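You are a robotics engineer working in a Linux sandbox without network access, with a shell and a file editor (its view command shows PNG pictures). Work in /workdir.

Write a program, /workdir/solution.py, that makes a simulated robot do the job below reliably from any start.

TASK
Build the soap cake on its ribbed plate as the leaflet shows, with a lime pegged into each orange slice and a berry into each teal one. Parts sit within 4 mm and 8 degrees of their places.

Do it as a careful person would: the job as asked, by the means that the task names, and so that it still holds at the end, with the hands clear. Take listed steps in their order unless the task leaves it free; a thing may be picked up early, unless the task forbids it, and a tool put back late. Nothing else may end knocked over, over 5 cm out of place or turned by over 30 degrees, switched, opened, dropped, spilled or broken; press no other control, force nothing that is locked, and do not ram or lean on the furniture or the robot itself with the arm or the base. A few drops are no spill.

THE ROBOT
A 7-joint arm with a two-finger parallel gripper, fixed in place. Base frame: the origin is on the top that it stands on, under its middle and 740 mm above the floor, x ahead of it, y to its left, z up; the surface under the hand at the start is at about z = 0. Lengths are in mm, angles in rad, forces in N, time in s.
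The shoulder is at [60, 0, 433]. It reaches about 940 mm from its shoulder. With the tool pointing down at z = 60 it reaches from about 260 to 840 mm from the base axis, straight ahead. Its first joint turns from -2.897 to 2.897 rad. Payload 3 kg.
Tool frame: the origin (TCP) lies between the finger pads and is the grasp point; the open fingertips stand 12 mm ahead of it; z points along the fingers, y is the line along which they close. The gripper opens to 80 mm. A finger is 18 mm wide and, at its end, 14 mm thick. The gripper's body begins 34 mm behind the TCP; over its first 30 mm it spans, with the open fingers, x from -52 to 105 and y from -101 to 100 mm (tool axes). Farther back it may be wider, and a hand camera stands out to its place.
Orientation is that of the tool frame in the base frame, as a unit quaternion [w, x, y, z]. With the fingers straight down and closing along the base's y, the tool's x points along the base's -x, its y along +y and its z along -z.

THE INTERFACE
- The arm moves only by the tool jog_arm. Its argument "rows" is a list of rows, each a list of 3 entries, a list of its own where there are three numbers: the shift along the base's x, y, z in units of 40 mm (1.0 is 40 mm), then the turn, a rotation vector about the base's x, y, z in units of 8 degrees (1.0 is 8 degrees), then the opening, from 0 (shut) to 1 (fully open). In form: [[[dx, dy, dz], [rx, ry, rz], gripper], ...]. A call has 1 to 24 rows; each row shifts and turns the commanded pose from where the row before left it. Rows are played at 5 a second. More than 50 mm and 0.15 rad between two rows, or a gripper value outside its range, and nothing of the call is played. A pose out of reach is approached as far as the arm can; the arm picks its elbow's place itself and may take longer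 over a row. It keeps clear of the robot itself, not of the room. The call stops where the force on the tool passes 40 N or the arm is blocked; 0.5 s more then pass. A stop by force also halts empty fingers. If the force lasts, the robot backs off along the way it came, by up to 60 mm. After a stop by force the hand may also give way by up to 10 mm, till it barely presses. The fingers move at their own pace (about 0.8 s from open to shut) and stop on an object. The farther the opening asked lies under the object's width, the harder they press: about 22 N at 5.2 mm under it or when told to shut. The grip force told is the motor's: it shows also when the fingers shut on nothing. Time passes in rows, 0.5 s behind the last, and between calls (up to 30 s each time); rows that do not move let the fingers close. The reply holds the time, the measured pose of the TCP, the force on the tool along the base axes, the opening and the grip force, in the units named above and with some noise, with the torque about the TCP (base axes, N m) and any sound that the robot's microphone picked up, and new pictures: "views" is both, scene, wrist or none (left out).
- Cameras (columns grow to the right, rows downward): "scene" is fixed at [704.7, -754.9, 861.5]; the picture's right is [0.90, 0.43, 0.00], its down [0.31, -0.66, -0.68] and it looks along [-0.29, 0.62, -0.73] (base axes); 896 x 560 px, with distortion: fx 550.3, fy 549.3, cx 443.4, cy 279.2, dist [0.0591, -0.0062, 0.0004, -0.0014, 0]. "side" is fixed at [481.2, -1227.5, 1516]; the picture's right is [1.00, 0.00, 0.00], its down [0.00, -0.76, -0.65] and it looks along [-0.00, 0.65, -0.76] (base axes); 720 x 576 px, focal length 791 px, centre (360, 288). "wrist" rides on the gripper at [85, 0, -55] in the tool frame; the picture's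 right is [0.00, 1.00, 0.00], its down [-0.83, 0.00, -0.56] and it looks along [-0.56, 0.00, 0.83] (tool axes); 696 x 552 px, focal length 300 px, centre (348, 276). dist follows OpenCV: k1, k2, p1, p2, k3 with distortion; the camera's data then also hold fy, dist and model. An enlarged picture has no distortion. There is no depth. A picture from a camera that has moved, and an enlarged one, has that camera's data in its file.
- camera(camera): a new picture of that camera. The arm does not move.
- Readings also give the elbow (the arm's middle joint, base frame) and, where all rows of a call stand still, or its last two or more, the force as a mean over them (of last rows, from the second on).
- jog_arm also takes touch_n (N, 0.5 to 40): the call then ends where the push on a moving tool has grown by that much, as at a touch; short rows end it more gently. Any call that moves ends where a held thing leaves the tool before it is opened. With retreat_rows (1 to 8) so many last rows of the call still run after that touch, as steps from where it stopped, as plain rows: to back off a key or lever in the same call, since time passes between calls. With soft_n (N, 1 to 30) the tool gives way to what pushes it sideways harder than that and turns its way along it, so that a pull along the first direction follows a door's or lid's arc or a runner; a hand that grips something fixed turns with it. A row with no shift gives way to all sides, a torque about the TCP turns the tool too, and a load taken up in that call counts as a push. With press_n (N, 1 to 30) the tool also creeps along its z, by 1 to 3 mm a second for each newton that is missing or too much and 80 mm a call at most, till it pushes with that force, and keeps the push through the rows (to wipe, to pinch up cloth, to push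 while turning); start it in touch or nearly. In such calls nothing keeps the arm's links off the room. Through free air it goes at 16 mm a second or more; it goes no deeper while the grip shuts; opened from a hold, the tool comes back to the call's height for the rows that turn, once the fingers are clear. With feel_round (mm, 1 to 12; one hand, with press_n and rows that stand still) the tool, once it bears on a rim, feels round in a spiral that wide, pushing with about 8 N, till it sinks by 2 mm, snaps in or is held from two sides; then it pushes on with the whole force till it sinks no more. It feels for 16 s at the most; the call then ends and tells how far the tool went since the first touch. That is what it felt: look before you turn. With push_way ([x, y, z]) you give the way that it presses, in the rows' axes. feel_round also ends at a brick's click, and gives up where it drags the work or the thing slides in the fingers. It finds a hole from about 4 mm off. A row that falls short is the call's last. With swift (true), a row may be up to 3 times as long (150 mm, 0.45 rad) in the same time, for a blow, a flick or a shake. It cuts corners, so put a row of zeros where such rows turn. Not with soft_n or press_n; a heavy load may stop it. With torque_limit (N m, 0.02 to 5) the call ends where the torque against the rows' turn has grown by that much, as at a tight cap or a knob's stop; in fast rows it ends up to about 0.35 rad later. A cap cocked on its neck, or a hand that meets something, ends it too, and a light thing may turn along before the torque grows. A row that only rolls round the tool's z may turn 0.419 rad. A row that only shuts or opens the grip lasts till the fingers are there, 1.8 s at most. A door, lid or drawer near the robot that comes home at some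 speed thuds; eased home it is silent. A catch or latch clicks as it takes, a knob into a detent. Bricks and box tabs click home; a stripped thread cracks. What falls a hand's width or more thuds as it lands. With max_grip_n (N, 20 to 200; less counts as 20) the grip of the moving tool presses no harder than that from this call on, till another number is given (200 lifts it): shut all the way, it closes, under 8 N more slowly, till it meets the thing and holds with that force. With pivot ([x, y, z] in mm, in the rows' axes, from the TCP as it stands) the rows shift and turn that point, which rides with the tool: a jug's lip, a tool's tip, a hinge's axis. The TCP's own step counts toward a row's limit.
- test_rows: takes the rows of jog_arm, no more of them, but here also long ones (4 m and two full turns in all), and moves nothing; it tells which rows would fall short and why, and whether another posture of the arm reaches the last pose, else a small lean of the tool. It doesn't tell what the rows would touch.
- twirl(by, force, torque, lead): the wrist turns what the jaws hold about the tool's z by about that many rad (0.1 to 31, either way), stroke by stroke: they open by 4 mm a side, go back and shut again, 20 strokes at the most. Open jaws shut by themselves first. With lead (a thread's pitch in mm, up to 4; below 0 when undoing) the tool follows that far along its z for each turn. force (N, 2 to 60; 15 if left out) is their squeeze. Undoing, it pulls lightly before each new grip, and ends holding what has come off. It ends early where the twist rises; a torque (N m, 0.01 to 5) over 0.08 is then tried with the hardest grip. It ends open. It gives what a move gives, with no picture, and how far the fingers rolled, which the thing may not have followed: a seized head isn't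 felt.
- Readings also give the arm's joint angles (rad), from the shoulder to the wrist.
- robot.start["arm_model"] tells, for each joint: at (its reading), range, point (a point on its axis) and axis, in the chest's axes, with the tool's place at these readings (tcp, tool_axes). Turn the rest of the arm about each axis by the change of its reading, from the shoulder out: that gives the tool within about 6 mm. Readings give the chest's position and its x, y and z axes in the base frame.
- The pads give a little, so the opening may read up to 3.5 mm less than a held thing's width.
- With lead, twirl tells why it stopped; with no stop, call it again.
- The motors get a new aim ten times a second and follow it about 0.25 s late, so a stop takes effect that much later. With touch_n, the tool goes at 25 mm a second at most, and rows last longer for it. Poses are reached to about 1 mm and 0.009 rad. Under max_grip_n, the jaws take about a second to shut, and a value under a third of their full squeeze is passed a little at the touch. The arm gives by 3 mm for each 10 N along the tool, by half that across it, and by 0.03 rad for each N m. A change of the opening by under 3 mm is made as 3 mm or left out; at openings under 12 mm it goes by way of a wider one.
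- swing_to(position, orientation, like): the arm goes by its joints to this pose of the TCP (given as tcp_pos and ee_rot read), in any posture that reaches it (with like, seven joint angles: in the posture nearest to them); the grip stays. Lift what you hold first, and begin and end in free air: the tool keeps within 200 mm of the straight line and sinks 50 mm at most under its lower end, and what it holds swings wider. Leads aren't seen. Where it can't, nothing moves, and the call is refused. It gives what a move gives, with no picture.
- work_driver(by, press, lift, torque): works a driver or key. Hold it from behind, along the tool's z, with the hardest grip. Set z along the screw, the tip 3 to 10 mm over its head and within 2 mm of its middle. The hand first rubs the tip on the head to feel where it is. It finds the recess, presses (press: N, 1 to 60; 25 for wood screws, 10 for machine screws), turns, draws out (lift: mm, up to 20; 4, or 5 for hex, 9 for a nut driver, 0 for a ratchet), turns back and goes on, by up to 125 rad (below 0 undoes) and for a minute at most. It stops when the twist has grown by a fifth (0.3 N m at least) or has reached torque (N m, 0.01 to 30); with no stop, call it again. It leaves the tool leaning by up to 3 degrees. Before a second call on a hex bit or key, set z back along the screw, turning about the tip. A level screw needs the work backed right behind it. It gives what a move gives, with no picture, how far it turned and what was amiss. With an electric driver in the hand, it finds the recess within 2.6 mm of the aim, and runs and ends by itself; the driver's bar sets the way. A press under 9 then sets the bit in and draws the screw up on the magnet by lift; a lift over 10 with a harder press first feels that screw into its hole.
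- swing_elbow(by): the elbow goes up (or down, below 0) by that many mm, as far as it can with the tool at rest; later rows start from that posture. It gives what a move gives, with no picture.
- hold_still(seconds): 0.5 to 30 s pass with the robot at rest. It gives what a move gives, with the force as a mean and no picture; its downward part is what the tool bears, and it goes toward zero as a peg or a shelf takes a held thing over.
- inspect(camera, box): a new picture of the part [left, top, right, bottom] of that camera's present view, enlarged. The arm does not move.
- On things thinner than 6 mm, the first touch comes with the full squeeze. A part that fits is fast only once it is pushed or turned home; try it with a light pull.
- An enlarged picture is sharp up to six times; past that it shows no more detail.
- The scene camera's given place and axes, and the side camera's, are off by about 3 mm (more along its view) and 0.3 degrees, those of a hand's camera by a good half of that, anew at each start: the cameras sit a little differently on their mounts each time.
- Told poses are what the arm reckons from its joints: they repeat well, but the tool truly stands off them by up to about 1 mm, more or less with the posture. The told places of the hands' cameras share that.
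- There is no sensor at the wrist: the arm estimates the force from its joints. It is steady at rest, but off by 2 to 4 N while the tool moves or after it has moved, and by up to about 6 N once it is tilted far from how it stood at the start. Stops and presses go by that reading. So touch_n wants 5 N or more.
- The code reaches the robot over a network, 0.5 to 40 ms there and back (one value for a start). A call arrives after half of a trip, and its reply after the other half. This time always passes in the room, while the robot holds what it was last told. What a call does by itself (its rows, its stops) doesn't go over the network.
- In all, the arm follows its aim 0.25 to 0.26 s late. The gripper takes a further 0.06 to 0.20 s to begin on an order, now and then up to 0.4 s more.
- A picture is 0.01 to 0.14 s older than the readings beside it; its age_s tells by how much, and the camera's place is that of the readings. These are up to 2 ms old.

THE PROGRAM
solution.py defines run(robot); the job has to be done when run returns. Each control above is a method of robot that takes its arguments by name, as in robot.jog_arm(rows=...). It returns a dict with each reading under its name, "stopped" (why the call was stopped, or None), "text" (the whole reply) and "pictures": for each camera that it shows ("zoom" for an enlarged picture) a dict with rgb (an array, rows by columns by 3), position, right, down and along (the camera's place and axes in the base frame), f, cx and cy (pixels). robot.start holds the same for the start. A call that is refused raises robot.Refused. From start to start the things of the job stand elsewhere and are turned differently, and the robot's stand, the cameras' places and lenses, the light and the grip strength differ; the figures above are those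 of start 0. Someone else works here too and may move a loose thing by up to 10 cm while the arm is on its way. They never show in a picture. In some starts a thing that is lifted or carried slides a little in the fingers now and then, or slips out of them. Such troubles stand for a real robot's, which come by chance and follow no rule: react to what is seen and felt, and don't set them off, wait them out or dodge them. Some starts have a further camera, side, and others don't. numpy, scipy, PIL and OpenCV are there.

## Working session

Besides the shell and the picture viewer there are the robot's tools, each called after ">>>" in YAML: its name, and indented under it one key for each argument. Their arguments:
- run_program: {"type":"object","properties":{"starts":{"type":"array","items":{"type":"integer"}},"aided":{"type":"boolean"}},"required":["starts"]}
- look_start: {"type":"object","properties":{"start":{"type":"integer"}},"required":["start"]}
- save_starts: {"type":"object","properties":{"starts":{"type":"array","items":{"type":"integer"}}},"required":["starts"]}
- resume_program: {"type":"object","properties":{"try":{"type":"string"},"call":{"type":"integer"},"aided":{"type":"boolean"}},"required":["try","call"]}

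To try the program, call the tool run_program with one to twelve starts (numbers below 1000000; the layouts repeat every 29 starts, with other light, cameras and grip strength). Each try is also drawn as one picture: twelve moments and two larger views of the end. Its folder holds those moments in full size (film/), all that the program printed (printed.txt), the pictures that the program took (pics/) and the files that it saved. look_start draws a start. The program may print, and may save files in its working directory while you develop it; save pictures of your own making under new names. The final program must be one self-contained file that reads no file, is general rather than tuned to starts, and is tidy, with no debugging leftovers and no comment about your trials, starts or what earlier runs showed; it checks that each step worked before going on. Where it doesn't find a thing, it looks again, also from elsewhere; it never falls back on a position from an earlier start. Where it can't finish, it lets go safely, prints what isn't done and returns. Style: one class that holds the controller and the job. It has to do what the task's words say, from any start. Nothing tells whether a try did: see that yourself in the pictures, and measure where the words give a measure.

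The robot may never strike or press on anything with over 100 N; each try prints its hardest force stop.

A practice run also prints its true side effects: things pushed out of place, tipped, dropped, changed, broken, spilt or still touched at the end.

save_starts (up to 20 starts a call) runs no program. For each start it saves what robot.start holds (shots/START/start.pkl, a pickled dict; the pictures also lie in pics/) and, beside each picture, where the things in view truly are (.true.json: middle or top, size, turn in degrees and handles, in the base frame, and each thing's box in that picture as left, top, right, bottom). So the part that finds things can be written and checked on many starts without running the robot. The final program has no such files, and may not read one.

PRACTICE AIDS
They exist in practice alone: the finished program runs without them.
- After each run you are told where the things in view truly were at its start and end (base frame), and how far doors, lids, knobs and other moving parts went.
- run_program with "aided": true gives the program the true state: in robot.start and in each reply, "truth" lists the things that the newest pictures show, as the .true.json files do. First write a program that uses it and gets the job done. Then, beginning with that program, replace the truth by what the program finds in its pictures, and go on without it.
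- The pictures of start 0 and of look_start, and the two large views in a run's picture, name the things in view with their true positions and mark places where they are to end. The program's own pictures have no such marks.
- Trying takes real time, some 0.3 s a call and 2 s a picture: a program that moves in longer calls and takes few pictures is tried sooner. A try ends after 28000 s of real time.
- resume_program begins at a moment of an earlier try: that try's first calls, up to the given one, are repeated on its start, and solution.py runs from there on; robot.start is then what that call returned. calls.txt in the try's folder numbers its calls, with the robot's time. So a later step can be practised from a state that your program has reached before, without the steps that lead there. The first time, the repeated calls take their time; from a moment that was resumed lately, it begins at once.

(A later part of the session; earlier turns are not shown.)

View /workdir/tmp/m0.png

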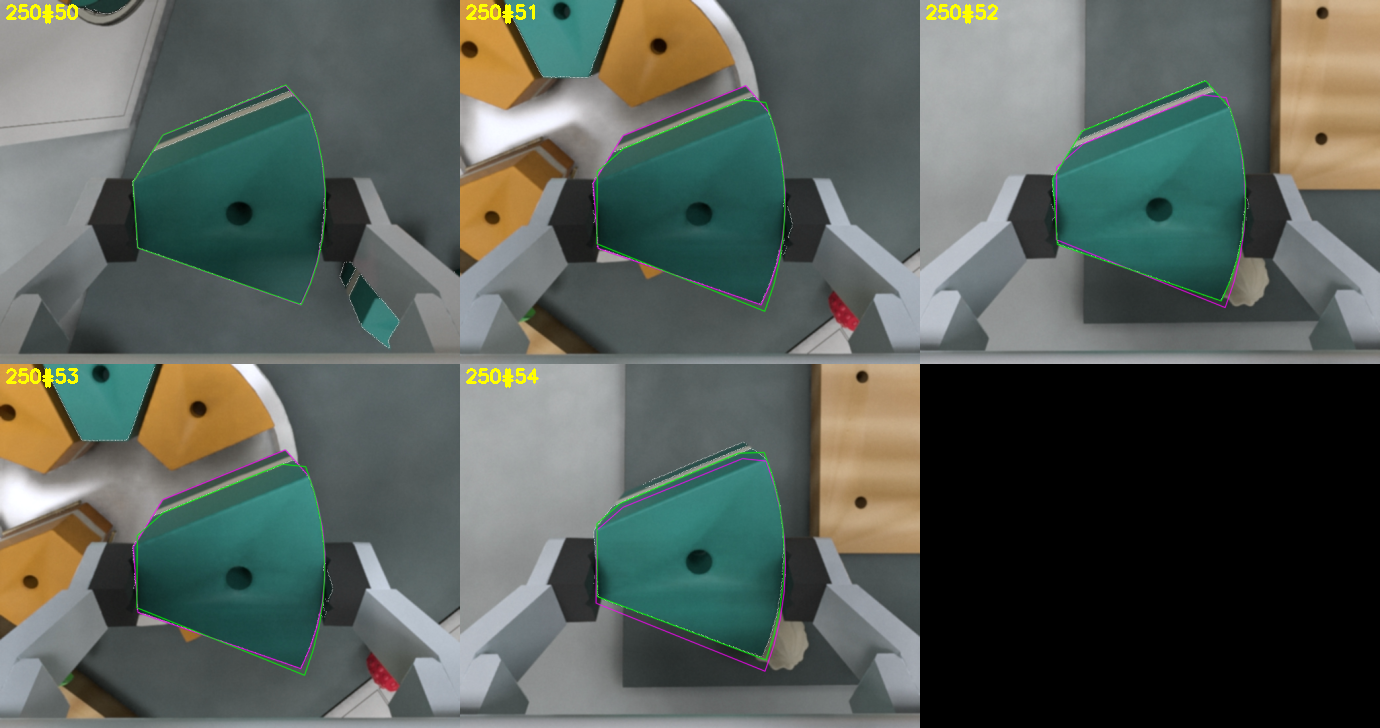

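```bash
cd /workdir; wc -l src/*.py; cat src/6_job.py
```

```text
  292 src/1_base.py
  445 src/2_vision.py
  146 src/3_plan.py
  305 src/4_grasp.py
  284 src/5_robot.py
  393 src/6_job.py
    4 src/9_run.py
 1869 total
    # ------------------------------------------------------------ choosing the next move

    def part_in(self, slot):
        return next((part for part in self.parts if sits_in(part, slot)), None)

    def empty_slots(self):
        return sorted((slot for slot in self.slots if not self.part_in(slot)), key=lambda slot: RECIPE.index(slot.kind))

    def loose_parts(self):
        return besides(self.parts, [self.part_in(slot) for slot in self.slots])

    def maps(self, without=()):
        return Record(low=self.ground(without), high=self.airspace(), near=self.joints, failed=self.failed,
                      plate=self.plate)

    def cake_goals(self, maps, kind, pose):
        """Goals on the cake for a part that is due, the best kind first."""
        empty = self.empty_slots()
        vacant = [slot for slot in empty if is_vacant(maps.low, slot)]
        slots = [slot for slot in vacant if slot.kind == kind == empty[0].kind]
        if not slots:
            return
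        poses = np.concatenate([variants(kind, slot.pose) for slot in slots])
        if kind not in TOPPINGS:
            yield from (make_goals(poses, drop) for drop in (0, 8))
            return
        floor = poses[:, 2, 3].min() + PEG_LENGTH
        yield make_goals(poses, 5, 0, floor)
        if kind != "lime" or pose[2, 3] > floor - 20 and tilt(pose) < 30 * DEG:
            yield make_goals(poses, PEG_DROP, PEG_GIVE, floor)
            return
        # A lime that can only be held by its tips goes crosswise into a hole and is set right with a second grasp.
        for slots in (slots, [slot for slot in vacant if slot.kind == "berry"]):
            poses = np.reshape([slot.pose @ turn(Z, steps(24)) for slot in slots], (-1, 4, 4))
            yield make_goals(poses, PEG_DROP, PEG_GIVE, floor)

    def plan_onto_cake(self, part, maps):
        picks = (best_pick(maps, part.kind, part.pose, goals) for goals in self.cake_goals(maps, part.kind, part.pose))
        return next(filter(None, picks), None)

    def plan_regrasp(self, part, maps):
        """A pick that lays a part on the mat so that the next grasp can finish it, or at least more upright."""
        kind, spots = part.kind, free_spots(maps)
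        for rest in RESTS[kind]:
            goals = resting_goals(kind, rest, spots)
            if tilt(rest) < tilt(part.pose) + 15 * DEG and best_pick(maps, kind, part.pose, goals):
                sequels = [self.plan_onto_cake(Record(kind=kind, pose=pose), maps) for pose in goals.poses[:16]]
                costs = np.array([sequel.cost if sequel else np.inf for sequel in sequels])
                goals.poses = goals.poses[:16][costs < costs.min() + 1.5]
                pick = best_pick(maps, kind, part.pose, goals)
                if pick:
                    return pick
        lower = list(table_goals(maps, kind, tilt(part.pose) - 20 * DEG))
        if kind in SLICES and tilt(part.pose) > 60 * DEG:
            # A slice on its side is rolled toward its narrow end, from where it can be set upright.
            lower += [resting_goals(kind, rest, spots, TABLE_GIVE * (rest[2, 0] < 0.9))
                      for rest in RESTS[kind][1:] if rest[2, 0] > part.pose[2, 0] + 0.3]
        return next(filter(None, (best_pick(maps, kind, part.pose, goals) for goals in lower)), None)

    def plan_set_aside(self, part, maps, grasps=None):
        """A pick that moves a part, lying as it does, to a free spot."""
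        spots = free_spots(maps)
        spots = spots[length(spots - part.pose[:3, 3]) > 60]
        goals = resting_goals(part.kind, shift(-part.pose[:3, 3]) @ part.pose, spots)
        return best_pick(maps, part.kind, part.pose, goals, grasps)

    def plan_rescue(self, part, maps):
        """For a standing lime that no sure grasp fits: a skew pinch, or an approach to turn it on its peg."""
        standing = part.kind == "lime" and tilt(part.pose) < 10 * DEG and part.pose[2, 3] < BOARD_TOP + 5
        if standing and not self.plan_set_aside(part, Record(**{**vars(maps), "failed": []})):
            return self.plan_set_aside(part, maps, SKEW_GRASPS) or self.plan_set_aside(part, maps, STRADDLES)
        return None

    def in_the_way(self, part, pegged_too=False):
        """The loose, later or, if asked, pegged parts that keep the hand from a part, or that part from its place."""
        settled = [other for other in besides(self.parts, self.loose_parts())
                   if RECIPE.index(other.kind) <= RECIPE.index("core" if pegged_too else part.kind)]
        maps = self.maps(besides(self.parts, settled))
        direct = not pegged_too and self.plan_onto_cake(part, maps)
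        pick = direct or self.plan_set_aside(part, maps)
        if not pick:
            return []
        load, void = carry(pick.hold, CORNERS[part.kind]), blank_ground(part.pose[:3, 3], -1000)
        points = np.concatenate([carry(end.tool, hand_points(end.opening, np.r_[load, (load + load.mean(0)) / 2]))
                                 for end in ((pick, pick.delivery) if direct else (pick,))])
        return [other for other in besides(self.parts, settled + [part])
                if headroom(with_parts(void, [other]), points, 4) < FINGER_GAP]

    def attempts(self, due):
        """Planners with their parts: straight onto the cake, else for a regrasp, else to make room."""
        lying = [part for part in self.loose_parts() if part.kind in TOPPINGS and tilt(part.pose) > 60 * DEG]
        shaded = [part for part in lying if length((part.pose - self.plate)[:2, 3]) < CAKE_SHADOW]
        fallen = [part for part in shaded if part.pose[2, 3] > PLATE_FLOOR + SLICE_HEIGHT - 5]
        for part in shaded if len(self.empty_slots()) > 15 else besides(fallen, due):
            yield self.plan_set_aside, part
            yield from ((self.plan_set_aside, other) for other in self.in_the_way(part))
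        for part in due:
            yield self.plan_onto_cake, part
            if not besides([part], lying):
                yield self.plan_regrasp, part
        yield from ((self.plan_regrasp, part) for part in besides(due, lying))
        yield from ((self.plan_set_aside, other) for part in due for other in self.in_the_way(part))
        yield from ((self.plan_set_aside, part) for part in due)
        yield from ((self.plan_set_aside, other) for part in fallen for other in self.in_the_way(part, pegged_too=True))
        yield from ((self.plan_rescue, part) for part in due)

    def next_pick(self):
        """The part to take next and how. Awkward parts go first, while there is a choice of places."""
        kind = self.empty_slots()[0].kind
        due = sorted((part for part in self.loose_parts() if part.kind == kind),
                     key=lambda part: (part.pose[2, 3] < 45, -round(tilt(part.pose), 1), -length(part.pose[:2, 3])))
        for planner, part in self.attempts(due):
            plan = planner(part, self.maps([part]))
            if plan:
                return part, plan
        self.failed, self.parts = [], besides(self.parts, due)
        self.study([Record(kind=kind, place=middle(kind, part.pose), views=[]) for part in due])
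        raise RuntimeError(f"no grasp for any {kind} part")

    # ------------------------------------------------------------ picking and placing

    def fit_closely(self, kind, pose, information, slack):
        """Fits a part to one enlarged view. Returns its pose and the fit's support."""
        view = self.zoom(middle(kind, pose), REACH[kind] + 18)
        return fit([view], kind, pose, information, slack) if view else (pose, 0.0)

    def check_reach(self, tool):
        if "would fall short" in self.robot.test_rows(rows=self.rows_to(tool, 40)[:24])["text"]:
            self.failed.append(tool)
            raise RuntimeError("the arm cannot go straight down here")

    def descend(self, tool, stages, way=np.zeros((1, 3))):
        """Goes down to a pose in stages of (height over it, mm a row). Returns how far over it the hand ends."""
        for height, step in stages:
            if not self.glide(shift(on_way(way, height)) @ tool, step, touch_n=TOUCH_FORCE):
                break
        return self.tool[2, 3] - tool[2, 3]

    def withdraw(self, *shifts):
        for pose in shift(shifts) @ self.tool:
            self.glide(pose, 12)

    def hover(self, plan):
        try:
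            self.travel(plan.hover)
        except RuntimeError:
            if not self.load_lost():
                self.failed.append(plan.tool)
            raise

    def reach_for(self, part, plan):
        """Looks at a part from above and brings the open fingers down round it."""
        self.set_grip(plan.opening)
        self.hover(plan)
        self.rest()
        pose, support = self.fit_closely(part.kind, part.pose, trust([5, 5, 0.3, 0.3, 0.3, 10]), 6.0)
        if support < 0.4:
            self.failed.append(plan.tool)
            self.forget(part)
            self.search(part.pose[:3, 3])
            raise RuntimeError(f"the {part.kind} part does not show where it was")
        moved, part.pose = length(middle(part.kind, pose) - middle(part.kind, part.pose)), pose
        tool = pose @ np.linalg.inv(plan.hold)
        if moved > 3 or length(turn_between(tool, plan.tool)) > 8 * DEG and part.kind not in ROUND:
            raise RuntimeError(f"the {part.kind} part has shifted")
        self.check_reach(tool)
        self.forget(part)
        if self.descend(tool, ((35, 5), (LAST_STRETCH, 3), (0, 1.5), (0, 1.5)), plan.way) > 2.5:
            self.give_up(part, plan)

    def give_up(self, part, plan):
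        self.failed.append(plan.tool)
        self.set_grip(plan.opening)
        self.withdraw(*plan.way[1:])
        self.search(part.pose[:3, 3])
        raise RuntimeError(f"the fingers missed the {part.kind} part")

    def swivel(self, lime, plan):
        """Turns a lime on its peg with a slow push at its far tip."""
        self.reach_for(lime, plan)
        start = self.tool
        push = -np.sign(lime.pose[:3, 1] @ start[:3, 2]) * lime.pose[:3, 1] * (self.reading["width"] / 2 - 5)
        self.glide(shift(push) @ start, 1.5, touch_n=TOUCH_FORCE)
        self.glide(shift(-10 * unit(push)) @ self.tool, 3)
        self.withdraw(*plan.way[1:])
        self.find_again("lime", middle("lime", lime.pose))

    def pick(self, part, plan):
        """Takes a part and lifts it."""
        self.reach_for(part, plan)
        self.set_grip(0)
        hold = np.linalg.inv(self.tool) @ part.pose
        hold[1, 3] = plan.hold[1, 3]
        hold, width = squared(part.kind, hold, plan.width)
        if not width - 6 < self.reading["width"] < plan.width + 2.5:
            self.give_up(part, plan)
        self.load = Record(kind=part.kind, hold=hold, width=width, gauge=self.reading["width"], tries=0,
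                           aim=plan.delivery.tool, goals=Record(**{**vars(plan.goals), "drop": plan.goals.drop + 1.5}))
        self.withdraw(*plan.way[1:])
        self.check_load()

    def check_load(self):
        """Measures how the load lies in the fingers, or searches for it if it has slipped out."""
        load = self.load
        self.rest()
        if abs(self.reading["width"] - load.gauge) > 1.5:
            self.rest(2.0)
        load.gauge = self.reading["width"]
        if load.gauge < EMPTY_WIDTH:
            self.load, place = None, self.tool[:3, 3]
            self.unsure |= length((self.tool - self.plate)[:2, 3]) < 180
            self.set_grip(80)
            self.search(place)
            raise RuntimeError(f"the {load.kind} part slipped out of the fingers")
        pose = self.tool @ load.hold
        view = self.zoom(middle(load.kind, pose), REACH[load.kind] + 18)
        if view:
            load.hold = np.linalg.inv(view.tool) @ fit_in_hand(view, load.kind, view.tool @ load.hold)

    def plan_delivery(self, maps):
        """An approach that brings the load to where it was picked for or, failing that, to a free spot."""
        load = self.load
        load.tries += 1
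        if load.tries <= MOST_DELIVERIES:
            plan = best_delivery(maps, load.kind, load.hold, load.width, load.goals)
            if plan:
                return plan
            self.failed.append(load.aim)
        for goals in chain(table_goals(maps, load.kind, np.pi), last_resort_goals(maps, load.kind, load.hold)):
            plan = best_delivery(maps, load.kind, load.hold, load.width, goals)
            if plan:
                return plan
        raise RuntimeError(f"no place to put the {load.kind} part")

    def deliver(self):
        """Carries the load to its place, lets go of it there and looks how it has come to rest."""
        load, maps = self.load, self.maps()
        plan = self.plan_delivery(maps)
        planned = load.hold
        try:
            self.hover(plan)
        finally:
            self.check_load()
        if distance_between(load.kind, planned, load.hold) > 4:
            raise RuntimeError(f"the {load.kind} part slid in the fingers")
        goal = plan.goal
        slot = min(self.slots, key=lambda slot: length((slot.pose - goal)[:3, 3]))
        slot = slot if length((slot.pose - goal)[:3, 3]) < 9 else None
        if slot and slot.base:
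            view = self.zoom(carry(slot.pose, Z * PEG_LENGTH), 25)
            self.measure_holes([slot], [view] if view else [], 0.3)
            goal[:3, 3] = slot.pose[:3, 3]
        self.lower(goal, plan.raised, maps.low, NUDGES[load.kind in TOPPINGS] if slot else [(0, 0)])
        self.set_grip(plan.opening)
        self.load = None
        self.withdraw(Z * HOVER)
        self.rest()
        if slot:
            self.confirm(load.kind, goal)
        else:
            self.find_again(load.kind, middle(load.kind, goal))

    def lower(self, goal, raised, ground, nudges):
        """Sets the load gently into its seat; where it meets an edge, it is lifted and tried a little aside."""
        load = self.load
        entry = max(-headroom(ground, carry(goal, CORNERS[load.kind]), 4), raised)
        axes = goal if load.kind in SLICES else upright_axes(self.tool)
        self.check_reach(shift(Z * raised) @ goal @ np.linalg.inv(load.hold))
        for nudge in nudges:
            tool = shift(axes[:3, :2] @ nudge) @ goal @ np.linalg.inv(load.hold)
            stages = [(height, step) for height, step in ((entry + 9, 5), (entry + 3, 2))
                      if height < self.tool[2, 3] - tool[2, 3] + 1]
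            short = self.descend(tool, stages + [(raised or -0.7, 1.5)])
            seated = short < (max(9.5, raised + 1.1) if load.kind in TOPPINGS else raised + 1.6)
            seated |= nudge is nudges[-1] and short < 5
            if seated and abs(self.reading["width"] - load.gauge) < 1.5:
                return
            self.withdraw(Z * 4)
            self.check_load()
        self.failed.append(tool)
        self.unsure = True
        self.withdraw(Z * HOVER)
        raise RuntimeError(f"the {load.kind} part does not go into its place")

    # ------------------------------------------------------------ checking the work

    def confirm(self, kind, pose):
        """Looks whether the part that was let go is in its slot; if it is not, searches for it."""
        place = middle(kind, pose)
        if kind in HOLES:
            hole = carry(pose, HOLES[kind])
            seen = locate_hole([view for view in [self.zoom(hole, 30)] if view], hole, (3, 3, 0.1))
            pose = None if seen is None else shift(seen - hole) @ pose
        else:
            upright = shift(pose[:3, 3]) @ turn(Z, np.arctan2(pose[1, 0], pose[0, 0]))
            pose, support = self.fit_closely(kind, upright, trust([1, 1, 1, 2, 2, 10]), 4.0)
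            pose = pose if support > 0.4 else None
        if pose is None:
            self.unsure = True
            self.find_again(kind, place)
            raise RuntimeError(f"the {kind} part does not show in its place")
        self.parts.append(Record(kind=kind, pose=pose))
        self.unsure |= all(slot.kind != kind for slot in self.empty_slots())

    def measure_holes(self, slots, views, height_doubt):
        """Moves toppings' places, and the parts under them, to the holes that the views show.

        Returns the parts whose holes do not show. What all holes stand too high or too low by is the camera's error.
        """
        bases, unseen = [self.part_in(slot.base) for slot in slots], []
        for slot, base in zip(slots, bases):
            hole = carry(base.pose, HOLES[base.kind])
            seen = locate_hole(views, hole, (3, 3, height_doubt))
            if seen is None:
                unseen.append(base)
            else:
                base.pose, slot.pose[:3, 3] = shift(seen - hole) @ base.pose, seen - Z * PEG_LENGTH
        found = besides(bases, unseen)
        error = np.median([base.pose[2, 3] - PLATE_FLOOR for base in found] + [0])
        for base in found:
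            base.pose = shift(-Z * error) @ base.pose
        return unseen

    def inspect(self):
        """Looks the cake over from three sides, measuring the open holes and the toppings."""
        centre, count = carry(self.plate, Z * (PLATE_FLOOR + SLICE_HEIGHT)), len(self.parts)
        views = [view for view in (self.zoom(centre, 95) for _ in self.tour(centre, 3, 220, (58, 72), 1.0)) if view]
        if len(views) < 2:
            raise RuntimeError("the cake cannot be looked over")
        self.unsure = False
        for part in self.parts:
            if part.kind in TOPPINGS and length((part.pose - self.plate)[:2, 3]) < 80:
                part.pose, support = fit(views, part.kind, part.pose, trust([3, 3, 3, 4, 4, 10]), 4.0)
                if support < 0.35:
                    self.forget(part)
        ground = self.ground()
        vacant = [slot for slot in self.slots if slot.base and self.part_in(slot.base) and is_vacant(ground, slot)]
        self.parts = besides(self.parts, self.measure_holes(vacant, views, 1))
        if len(self.parts) < count:
            self.search(centre)

    # ------------------------------------------------------------ the job

    def step(self):
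        """Does the one thing that the state of the work calls for. True once the cake is complete."""
        if self.load:
            return self.deliver()
        if not self.slots:
            return self.survey()
        empty = self.empty_slots()
        due = empty[0].kind if empty else None
        lost = [kind for kind in RECIPE if self.missing(kind)]
        if self.unsure:
            return self.inspect()
        if lost and (self.searches == 0 or due in lost and all(part.kind != due for part in self.loose_parts())):
            places = carry(self.mat, [(0, 0, 0), (280, 0, 0), (-280, 0, 0), (0, 200, 0), (0, -200, 0)])
            self.search(places[self.searches % len(places)])
            if any(self.missing(kind) for kind in lost):
                raise RuntimeError(f"not found yet: {', '.join(filter(self.missing, RECIPE))}")
        elif empty:
            part, plan = self.next_pick()
            (self.swivel if plan.grasps is STRADDLES else self.pick)(part, plan)
        return not empty

    def let_go(self):
        """Puts a load down where that is safe, else straight below, and lifts the hand clear."""
        for _ in range(2):
            if self.load:
                self.load.tries = MOST_DELIVERIES
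                with suppress(RuntimeError):
                    self.deliver()
        if self.load:
            self.glide(shift(-Z * self.tool[2, 3]) @ self.tool, 1.5, touch_n=TOUCH_FORCE)
            self.set_grip(self.reading["width"] + 12)
        self.withdraw(Z * HOVER)

    def build(self):
        """Works step by step until the cake is complete, or until many steps have brought it no further."""
        idle, fewest = 0, np.inf
        while idle < MOST_IDLE_STEPS:
            try:
                if self.step():
                    print("The cake is complete.")
                    return
            except (RuntimeError, ValueError, self.robot.Refused) as setback:
                print(f"Setback: {setback}.")
            idle += 1
            if self.slots and len(self.empty_slots()) < fewest:
                idle, fewest = 0, len(self.empty_slots())
            elif idle == MOST_IDLE_STEPS // 2:
                self.failed = []
        self.let_go()
        print("Not done:", ", ".join(slot.kind for slot in self.empty_slots()) or "the cake could not be checked")
```

```bash
cd /workdir; cat src/2_vision.py
```

```text
# ---------------------------------------------------------------- pictures

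def make_view(picture, gains=1.0):
    rgb = np.ascontiguousarray(picture["rgb"])
    focal, cx, cy = picture["f"], picture["cx"], picture["cy"]
    if np.any(picture.get("dist", 0)):
        lens = np.array([[focal, 0, cx], [0, picture.get("fy", focal), cy], [0, 0, 1]])
        rgb = cv2.undistort(rgb, lens, np.array(picture["dist"], float), None,
                            np.array([[focal, 0, cx], [0, focal, cy], [0, 0, 1]]))
    image = np.minimum(cv2.GaussianBlur((rgb * gains).astype(np.float32), (0, 0), 0.7), 255)
    told = frame(picture["right"], picture["down"], picture["along"], picture["position"])
    return Record(image=np.round(image).astype(np.uint8), told=told, camera=told, focal=focal,
                  centre=np.array([cx, cy]), tool=None, opening=None, masks={}, outlines={})


def project(view, points):
    """Pixels and depths of points."""
    local = (points - view.camera[:3, 3]) @ view.camera[:3, :3]
    depth = np.maximum(local[..., 2], 1e-3)
    return local[..., :2] / depth[..., None] * view.focal + view.centre, depth


def in_picture(view, pixels, border=2):
    return ((pixels > border) & (pixels < np.array(view.image.shape[1::-1]) - 1 - border)).all(-1)


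def sample(image, pixels):
    """An image's values at a 2D array of pixels."""
    pixels = np.clip(pixels, -1e4, 1e4).astype(np.float32)
    return cv2.remap(image, pixels[..., 0], pixels[..., 1], cv2.INTER_LINEAR,
                     borderMode=cv2.BORDER_REPLICATE).astype(np.float32)


def hand_boxes(opening):
    fingers = [(x, sorted(side * (np.array(y) + opening / 2)), z) for x, y, z in FINGER_BOXES for side in (1, -1)]
    return np.array(fingers + list(BODY_BOXES[:2]), float)


def behind_hand(view, points):
    """Which points the hand hides from its own camera."""
    if view.tool is None:
        return np.zeros(len(points), bool)
    back = np.linalg.inv(view.tool)
    eye = carry(back, view.camera[:3, 3])
    boxes = hand_boxes(view.opening) + [-0.5, 0.5]
    ends = (boxes - eye[:, None]) / (carry(back, points) - eye + 1e-9)[:, None, :, None]
    enter, leave = ends.min(-1).max(-1), ends.max(-1).min(-1)
    return ((enter < leave) & (enter < 1) & (leave > 0)).any(1)


def uncovered(view):
    """Image that is 1 where the hand does not stand in the picture."""
    free = np.ones(view.image.shape[:2], np.uint8)
    if view.tool is not None:
        for box in hand_boxes(view.opening) + [-2, 2]:
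            pixels, depth = project(view, carry(view.tool, skin(box, 30)))
            cv2.fillConvexPoly(free, cv2.convexHull(pixels[depth > 10].astype(np.int32)), 0)
    return free


def colour_mask(view, kind):
    if kind not in view.masks:
        hue_low, hue_high, pale, strong, dark = COLOURS[kind]
        hue, saturation, value = cv2.split(cv2.cvtColor(view.image.astype(np.float32) / 255, cv2.COLOR_RGB2HSV))
        mask = ((hue - hue_low) % 360 <= hue_high - hue_low) & (saturation > pale) & (saturation < strong)
        mask = (mask & (value > dark)).astype(np.uint8)
        for operation in (cv2.MORPH_OPEN, cv2.MORPH_CLOSE):
            mask = cv2.morphologyEx(mask, operation, np.ones((3, 3)))
        view.masks[kind] = mask
    return view.masks[kind]


def outline(view, kind):
    """Evenly spaced sub-pixel points on the borders of a colour, with their outward normals."""
    if kind not in view.outlines:
        mask = colour_mask(view, kind)
        contours = [c[:, 0] for c in cv2.findContours(mask, cv2.RETR_EXTERNAL, cv2.CHAIN_APPROX_NONE)[0] if len(c) > 12]
        pixels = np.concatenate(contours + [np.empty((0, 2), int)])[:60000:2]
        pixels = pixels[in_picture(view, pixels, 4)]
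        normals = np.empty((0, 2))
        if len(pixels):
            soft = cv2.GaussianBlur(mask.astype(np.float32), (0, 0), 2.5)
            slope = np.stack([cv2.Sobel(soft, -1, 1, 0), cv2.Sobel(soft, -1, 0, 1)], -1)
            normals = -unit(slope[pixels[:, 1], pixels[:, 0]])
            offsets = np.arange(-4, 5.1, 0.5)
            profile = sample(view.image, pixels[:, None] + offsets[:, None] * normals[:, None])
            outside = profile[:, -3:].mean(1)
            contrast = profile[:, :3].mean(1) - outside
            share = np.einsum("ntc,nc->nt", profile - outside[:, None], contrast) / (length(contrast)[:, None] ** 2 + 1)
            pixels = pixels + normals * (offsets[0] - 0.25 + 0.5 * np.clip(share, 0, 1).sum(1))[:, None]
            # Where a colour merely fades into a shadow, there is no edge.
            sharp = length(contrast) > 0.1 * (np.maximum(length(outside), length(outside + contrast)) + 20)
            pixels, normals = pixels[sharp], normals[sharp]
        view.outlines[kind] = pixels, normals
    return view.outlines[kind]


# ---------------------------------------------------------------- fitting shapes to outlines

def silhouette_gaps(view, kind, pose, pixels):
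    """For picture points: their distance (mm) outside a shape's silhouette, its normal and its 3D point there."""
    gaps, normals = np.full(len(pixels), np.inf), np.zeros((len(pixels), 2))
    points = np.zeros((len(pixels), 3))
    for piece in SHAPES[kind]:
        corners = carry(pose, piece)
        flat = project(view, corners)[0]
        first = cv2.convexHull(flat.astype(np.float32), returnPoints=False)[:, 0]
        second = np.roll(first, -1)
        edges = flat[second] - flat[first]
        outward = unit(edges[:, ::-1] * [1, -1])
        distance = pixels @ outward.T - (outward * flat[first]).sum(1)
        side, distance = distance.argmax(1), distance.max(1)
        share = ((pixels - flat[first[side]]) * edges[side]).sum(1) / (length(edges[side]) ** 2 + 1e-9)
        on_edge = corners[first[side]] + np.clip(share, 0, 1)[:, None] * (corners[second] - corners[first])[side]
        nearer = distance < gaps
        gaps[nearer], normals[nearer], points[nearer] = distance[nearer], outward[side[nearer]], on_edge[nearer]
    return gaps * project(view, points)[1] / view.focal, normals, points


def nearby_outline(view, kind, pose, slack):
    """Up to some 200 outline points round a shape, and how many pixels of outline each stands for."""
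    pixels, normals = outline(view, kind)
    centre, depth = project(view, middle(kind, pose))
    scale = depth / view.focal
    near = np.flatnonzero(length(pixels - centre) * scale < 1.3 * REACH[kind] + slack)
    stride = len(near) // 200 + 1
    return Record(view=view, pixels=pixels[near[::stride]], normals=normals[near[::stride]], spacing=2.2 * stride,
                  scale=scale)


def trust(sigmas, axes=np.eye(4), lever=(0, 0, 0)):
    """Information matrix for a pose: shifts (mm) and turns (degrees) along and about the given axes.

    The shifts are those of the point that lies by a lever off the part's middle."""
    motion = np.eye(6)
    motion[:3, 3:] = np.cross(np.eye(3), lever).T
    basis = motion.T @ np.kron(np.eye(2), axes[:3, :3])
    return basis @ np.diag((np.array(sigmas, float) * np.repeat([1, DEG], 3)) ** -2) @ basis.T


def fit(views, kind, pose, information, slack=6.0):
    """Moves a shape onto the outlines in the views. Returns its pose and the share of its rim that they bear out."""
    start, pose, data = pose, pose.copy(), [nearby_outline(view, kind, pose, slack) for view in views]
    finest = 0.9 if kind == "cream" else 0.45
    # The arm's told poses are a little off, so each of several views may shift by itself.
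    wobble, firmness = np.zeros((len(data), 3)), 1.5 if len(data) > 1 else 1e4
    for scale in np.r_[np.geomspace(slack, finest, 9), [finest] * 3]:
        centre = middle(kind, pose)
        matrix = np.eye(6 + wobble.size) * firmness
        matrix[:6, :6] = information
        pull = matrix @ np.r_[middle(kind, start) - centre, turn_between(pose, start), -wobble.ravel()]
        for index, d in enumerate(data):
            gaps, normals, points = silhouette_gaps(d.view, kind, shift(wobble[index]) @ pose, d.pixels)
            usable = ((normals * d.normals).sum(1) > (0.0 if scale > 3 else 0.6)) & ~behind_hand(d.view, points)
            weights = usable * d.spacing * d.scale / (1 + (gaps / scale) ** 2) ** 2 / (1.5 * scale ** 2)
            lean = -(normals * (d.pixels - d.view.centre)).sum(1) / d.view.focal
            push = np.c_[normals, lean] @ d.view.camera[:3, :3].T
            jacobian = np.c_[push, np.cross(points - centre, push), np.kron(np.arange(len(data)) == index, push)]
            matrix += jacobian.T @ (weights[:, None] * jacobian)
            pull += jacobian.T @ (weights * gaps)
            d.explained = d.spacing * (usable * np.exp(-0.5 * (gaps / (1.6 * finest)) ** 2)).sum()
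        step = np.linalg.solve(matrix, pull)
        pose = shift(centre + step[:3]) @ turn(step[3:6]) @ shift(-centre) @ pose
        wobble += step[6:].reshape(-1, 3)
    hulls = [cv2.convexHull(project(view, carry(pose, CORNERS[kind]))[0].astype(np.float32)) for view in views]
    return pose, np.mean([d.explained / cv2.arcLength(hull, True) for d, hull in zip(data, hulls)])


def fit_in_hand(view, kind, pose):
    """The pose of a held part: about as it was, unless it fits clearly better slid, swung or rolled."""
    axes, pads = upright_axes(view.tool), carry(view.tool, PAD_MIDDLE)
    lever, rolls = pads - middle(kind, pose), kind == "lime"
    firm, support = fit([view], kind, pose, trust([1, 0.4, 0.6, 3 if rolls else 1, 2, 1], axes, lever), 3.0)
    if kind == "berry":
        # Its body hides its peg, and its round outline tells neither depth nor swing.
        return firm
    slips = [(0, 0, 0), (4, 0, 0), (9, 0, 0), (2, 15, 0), (2, -15, 0)] + [(0, 0, 12), (0, 0, -12)] * rolls
    guesses = [shift(pads - Z * drop) @ turn(axes[:3, :2] @ (roll, swing), DEG) @ shift(-pads) @ pose
               for drop, swing, roll in slips]
    loose = trust([3, 0.6, 5, 6 if rolls else 1, 8, 1], axes, lever)
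    fits = [fit([view], kind, guess, loose, 4.0) for guess in guesses]
    return max(fits + [(firm, support + 0.06)], key=lambda pair: pair[1])[0]


def find_hole(view, place, axes=np.eye(4), search=6.0):
    """The middle of a dark peg hole near a place on a flat face, or None."""
    ticks = np.arange(-search - 6, search + 6, 0.25)
    patch = place + lattice(ticks, ticks, [0]) @ axes[:3, :3].T
    pixels = project(view, patch)[0]
    if not in_picture(view, pixels).all():
        return None
    value = sample(view.image, pixels.reshape(len(ticks), -1, 2)).max(-1)
    dark = (value < 0.68 * np.median(value)) & ~behind_hand(view, patch).reshape(value.shape)
    dark = cv2.morphologyEx(dark.astype(np.uint8), cv2.MORPH_OPEN, np.ones((5, 5)))
    for contour in cv2.findContours(dark, cv2.RETR_EXTERNAL, cv2.CHAIN_APPROX_NONE)[0]:
        (column, row), radius = cv2.minEnclosingCircle(contour)
        if abs(radius / 4 - HOLE_RADIUS) < 0.7 and cv2.contourArea(contour) > 0.6 * np.pi * radius ** 2:
            return place + axes[:3, :2] @ (ticks[0] + np.array([row, column]) / 4)
    return None


def centre_of_colour(views, kind, place):
    """The middle of the space near a place that shows a kind's colour in most views."""
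    ticks = np.arange(-54, 55, 3)
    space = (place + lattice(ticks, ticks, ticks)).reshape(len(ticks), -1, 3)
    votes = sum(sample(colour_mask(view, kind), project(view, space)[0]) for view in views) * (space[..., 2] > 0)
    inside = space[votes > votes.max() - 0.5]
    for radius in (1.5, 1.1, 1.0, 1.0):
        distance = length(inside - place)
        place = inside[distance < max(radius * REACH[kind], distance.min() + 10)].mean(0)
    return place


def recognise(views, kind, place):
    """The best pose for a part of this kind near a place, whichever way it rests, and its support."""
    place, fits = centre_of_colour(views, kind, place), []
    for rest in RESTS[kind]:
        for heading in steps(1 if abs(rest[2, 2]) > 0.99 and kind in ROUND else 8):
            guess = shift(place) @ turn(Z, heading) @ rest @ shift(-MIDDLE[kind])
            fits.append(fit(views, kind, guess, trust([10, 10, 10, 6, 6, 30]), 12.0))
        fits.sort(key=lambda pair: -pair[1])
        if fits[0][1] > 0.8:
            break
    # A part may lean on an edge.
    guesses = [turned_in_place(kind, fits[0][0], axis * 14 * DEG) for axis in ring(1, 0, 6) if fits[0][1] < 0.8]
    pose, support = max((fit(views, kind, guess, trust([10, 10, 10, 30, 30, 30]), 4.0)
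                         for guess in guesses + [pair[0] for pair in fits[:2]]), key=lambda pair: pair[1])
    if kind in HOLES:
        flipped = pose @ shift(Z * HOLES[kind][2]) @ turn(X, np.pi)
        pose = max(pose, flipped, key=lambda option: hole_evidence(views, kind, option))
    if tilt(pose) < 7 * DEG:
        level = turned_in_place(kind, pose, np.cross(pose[:3, 2], Z))
        return fit(views, kind, level, trust([3, 3, 3, 0.01, 0.01, 10]), 2.0)[0], support
    rolls = pose @ turn(Z, steps(360 if kind in ROUND else 2 if kind == "lime" else 1))
    return rolls[rolls[:, 2, 0].argmin()], support


def blanked(view, parts):
    """A view with the given parts painted over."""
    image = view.image.copy()
    for part in parts:
        for piece in SHAPES[part.kind]:
            pixels, depth = project(view, carry(part.pose, piece + 1.5 * unit(piece - piece.mean(0))))
            if depth.min() > 10:
                cv2.fillConvexPoly(image, cv2.convexHull(np.clip(pixels, -1e4, 1e4).astype(np.int32)), (0, 0, 0))
    return Record(**{**vars(view), "image": image, "masks": {}, "outlines": {}})


def locate_hole(views, place, doubt):
    """A level hole's place from its sight lines and an estimate with these doubts (mm); None if no view shows it."""
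    matrix = np.diag(np.array(doubt, float) ** -2)
    pull, sightings = matrix @ place, 0
    for view in views:
        seen = find_hole(view, place)
        if seen is not None:
            ray = unit(seen - view.camera[:3, 3])
            across = (np.eye(3) - np.outer(ray, ray)) / 0.25 ** 2
            matrix, pull, sightings = matrix + across, pull + across @ seen, sightings + 1
    return np.linalg.solve(matrix, pull) if sightings else None


def hole_evidence(views, kind, pose):
    """Counts up where a view shows the hole that this pose puts before it, and down where it shows a bare face."""
    place, evidence = carry(pose, HOLES[kind]), 0.1 * pose[2, 2]
    for view in views:
        if unit(view.camera[:3, 3] - place) @ pose[:3, 2] > 0.3:
            pixels = project(view, place + ring(2, 0, 6)[None] @ pose[:3, :3].T)[0]
            bare = sample(colour_mask(view, kind), pixels).mean()
            evidence += 3 if find_hole(view, place, pose, 3.0) is not None else -np.round(bare)
    return evidence


# ---------------------------------------------------------------- maps of the table top

def top_view(views, images, centre, half, cell, z):
    """The images laid on a level plane round a centre and averaged (rows along x), and how many show each cell."""
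    ticks = np.arange(-half, half + cell / 2, cell)
    plane = lattice(centre[0] + ticks, centre[1] + ticks, [z]).reshape(len(ticks), -1, 3)
    total, count = np.zeros((2,) + plane.shape[:2], np.float32)
    for view, image in zip(views, images):
        pixels = project(view, plane)[0]
        shown = in_picture(view, pixels) * sample(uncovered(view), pixels)
        total += shown * sample(image.astype(np.float32), pixels)
        count += shown
    return Record(value=total / np.maximum(count, 1), count=count, plane=plane, cell=cell)


def brightness(view):
    """Logarithm of a view's brightness."""
    return np.log(view.image.mean(-1) + 8)


def find_plate(views):
    """Roughly where a bright disc of the plate's size lies on a dark ground, or None."""
    score = 0
    for view in views:
        top = top_view([view], [brightness(view)], (0, 0), 1000, 5, RIB_TOP)
        contrasts = []
        for inner, outer in zip(ring(78 / 5, 0, 24), ring(112 / 5, 0, 24)):
            (a, seen_a), (b, seen_b) = ([np.roll(m, -np.round(spot[:2]).astype(int), (0, 1))
                                         for m in (top.value, top.count)] for spot in (inner, outer))
            contrasts.append(np.clip(a - b, -0.7, 0.7) * seen_a * seen_b)
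        score = score + np.mean(contrasts, 0)
    score = cv2.GaussianBlur(score, (0, 0), 2)
    return top.plane.reshape(-1, 3)[score.argmax()] * [1, 1, 0] if score.max() > 0.25 else None


def find_rectangle(top, size, guess, play):
    """The pose of the rectangle of this size whose inside stands out most from its outside in a top view."""
    half = np.array(size) / 2
    along = np.linspace(-0.95, 0.95, 40)
    rim = np.concatenate([np.c_[along, np.full(40, side)][:, ::order] for side in (1, -1) for order in (1, -1)])
    outward = np.c_[np.trunc(rim), np.zeros(len(rim))]
    rim = np.c_[rim * half, np.zeros(len(rim))]

    def contrast(options):
        inner, outer = ((carry(options, rim + side * width * outward) - top.plane[0, 0])[..., 1::-1] / top.cell
                        for side in (-1, 1))
        shown = np.minimum(sample(top.count, inner), sample(top.count, outer)) >= 1
        return (np.clip(sample(top.value, inner) - sample(top.value, outer), -0.8, 0.8) * shown).sum(1)

    best, headings = shift(guess), steps(120)[:60]
    for step, width in ((play / 6, 14), (4, 7), (1, 3), (0.4, 2.5)):
        ticks = np.arange(-6, 7) * step
        options = best @ turn(Z, headings)[:, None] @ shift(lattice(ticks, ticks, [0]))
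        best = options.reshape(-1, 4, 4)[np.argmax([contrast(row) for row in options])]
        headings = np.arange(-6, 7) * step / (2 * half[0])
    return best


def find_spots(views, kind, centre):
    """Places on and round the cake where the views agree on a patch of a kind's colour and size, the clearest first."""
    radius = {"lime": 6, "berry": 7, "cream": 11}.get(kind, 18)
    scores, planes = [], []
    for z, half in ((12, 640), (26, 640), (40, 640), (73, 90), (95, 45)) if kind in TOPPINGS else ((35, 640),):
        top = top_view(views, [colour_mask(view, kind) for view in views], centre, half, 3, z)
        inner, outer = (cv2.GaussianBlur(top.value, (0, 0), size / 3) for size in (0.6 * radius, 3 * radius))
        scores.append(((inner - outer) * (top.count > 1.5)).ravel())
        planes.append(top.plane.reshape(-1, 3))
    scores, planes = np.concatenate(scores), np.concatenate(planes)
    order = np.flatnonzero(scores > 0.25)
    places, spots = planes[order[np.argsort(-scores[order])]], []
    while len(places):
        spots.append(places[0])
        places = places[length((places - places[0])[:, :2]) > 1.2 * REACH[kind]]
    return spots


def plate_colour(views, centre):
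    spots = centre + lathe([(radius, PLATE_FLOOR) for radius in range(10, 80, 5)])[None]
    return np.median(np.concatenate([sample(view.image, project(view, spots)[0])[0] for view in views]), 0)


def rib_heading(views, centre):
    """The heading of a sector's middle, from the gold ribs on either side of it."""
    spots = np.stack([centre + ring(radius, RIB_TOP - 0.7, 720) for radius in np.arange(42, 78, 2)])
    phase = 0
    for view in views:
        pixels = project(view, spots)[0]
        colour = sample(view.image, pixels)
        gold = np.maximum(0, (colour[..., 0] - colour[..., 2]) / (colour[..., 0] + 1) - 0.15)
        phase += (gold * in_picture(view, pixels) * np.exp(8j * steps(720))).sum()
    return np.angle(-phase) / 8


def find_leaflet(views):
    """Points of the printed sheet, by stereo: those on the steep plane that most matched features share."""
    sift = cv2.SIFT_create(3000)
    features = [sift.detectAndCompute(cv2.cvtColor(view.image, cv2.COLOR_RGB2GRAY), uncovered(view)) for view in views]
    cloud = []
    for i, j in zip(*np.triu_indices(len(views), 1)):
        pairs = cv2.BFMatcher().knnMatch(features[i][1], features[j][1], k=2)
        pairs = [(best.queryIdx, best.trainIdx) for best, second in pairs if best.distance < 0.8 * second.distance]
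        for pair in pairs:
            eyes = [views[k].camera[:3, 3] for k in (i, j)]
            rays = [views[k].camera[:3, :3] @ np.r_[(features[k][0][n].pt - views[k].centre) / views[k].focal, 1]
                    for k, n in zip((i, j), pair)]
            depths = np.linalg.lstsq(np.c_[rays[0], -rays[1]], eyes[1] - eyes[0], rcond=None)[0]
            ends = [eye + depth * ray for eye, depth, ray in zip(eyes, depths, rays)]
            if length(ends[0] - ends[1]) < 3 and depths.min() > 0 and 35 < ends[0][2] < 320:
                cloud.append((ends[0] + ends[1]) / 2)
    cloud, best = np.array(cloud), np.empty((0, 3))
    random = np.random.default_rng(0)
    for _ in range(600 if len(cloud) > 20 else 0):
        a, b, c = cloud[random.choice(len(cloud), 3, replace=False)]
        normal = unit(np.cross(b - a, c - a))
        on_plane = cloud[np.abs((cloud - a) @ normal) < 4]
        if 0.2 < abs(normal[2]) < 0.8 and len(on_plane) > len(best):
            best = on_plane
    return best


def calibrate(views, centre):
    """How the hand camera truly sits, and the plate's centre, from the plate's rim seen from several sides."""
    data = [nearby_outline(view, "plate", shift(centre), 10) for view in views]

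    def correction(x):
        return shift(x[:3]) @ turn(x[3:6] / 100)

    def residuals(x, scale):
        result = [x[:6] / [4, 4, 4, 0.5, 0.5, 0.5], x[8:] / 0.4]
        for d, wobble in zip(data, x[8:].reshape(-1, 3)):
            d.view.camera = shift(wobble) @ d.view.told @ correction(x)
            gaps = silhouette_gaps(d.view, "plate", shift([x[6], x[7], 0]), d.pixels)[0]
            result.append(2 * gaps / np.hypot(gaps, scale))
        return np.concatenate(result)

    x = np.r_[np.zeros(6), centre[:2], np.zeros(3 * len(views))]
    for scale in (6, 2, 0.6):
        x = least_squares(residuals, x, args=(scale,), max_nfev=15).x
    return correction(x), np.r_[x[6:8], 0]


# ---------------------------------------------------------------- height map

def paint(ground, corners):
    """Raises a height map to the top of a convex piece."""
    low = np.maximum(np.floor(corners.min(0)[:2] - ground.origin).astype(int), 0)
    high = np.minimum(np.ceil(corners.max(0)[:2] - ground.origin).astype(int) + 1, ground.height.shape)
    if (high <= low).any():
        return
    x, y = np.ogrid[low[0]:high[0], low[1]:high[1]]
    x, y = x + ground.origin[0], y + ground.origin[1]
    top, bottom = np.full(high - low, corners[:, 2].max()), np.full(high - low, -1e3)
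    for a, b, c, d in np.unique(ConvexHull(corners).equations.round(4), axis=0):
        level = -(a * x + b * y + d) / (c if abs(c) > 1e-3 else 1e-3)
        top, bottom = (top, np.maximum(bottom, level)) if c < -1e-3 else (np.minimum(top, level), bottom)
    window = ground.height[low[0]:high[0], low[1]:high[1]]
    window[:] = np.where(top >= bottom - 0.5, np.maximum(window, top), window)


def widened(ground, margin):
    """The height map with everything on it grown sideways by a margin."""
    if margin not in ground.grown:
        disc = cv2.getStructuringElement(cv2.MORPH_ELLIPSE, (2 * margin + 1,) * 2)
        ground.grown[margin] = cv2.dilate(ground.height, disc)
    return ground.grown[margin]


def headroom(ground, points, margin):
    """How far the lowest of the points (the last axis but one) lies over the widened height map."""
    cells = np.clip(np.rint(points[..., :2] - ground.origin).astype(int), 0, len(ground.height) - 1)
    return (points[..., 2] - widened(ground, margin)[cells[..., 0], cells[..., 1]]).min(-1)
```

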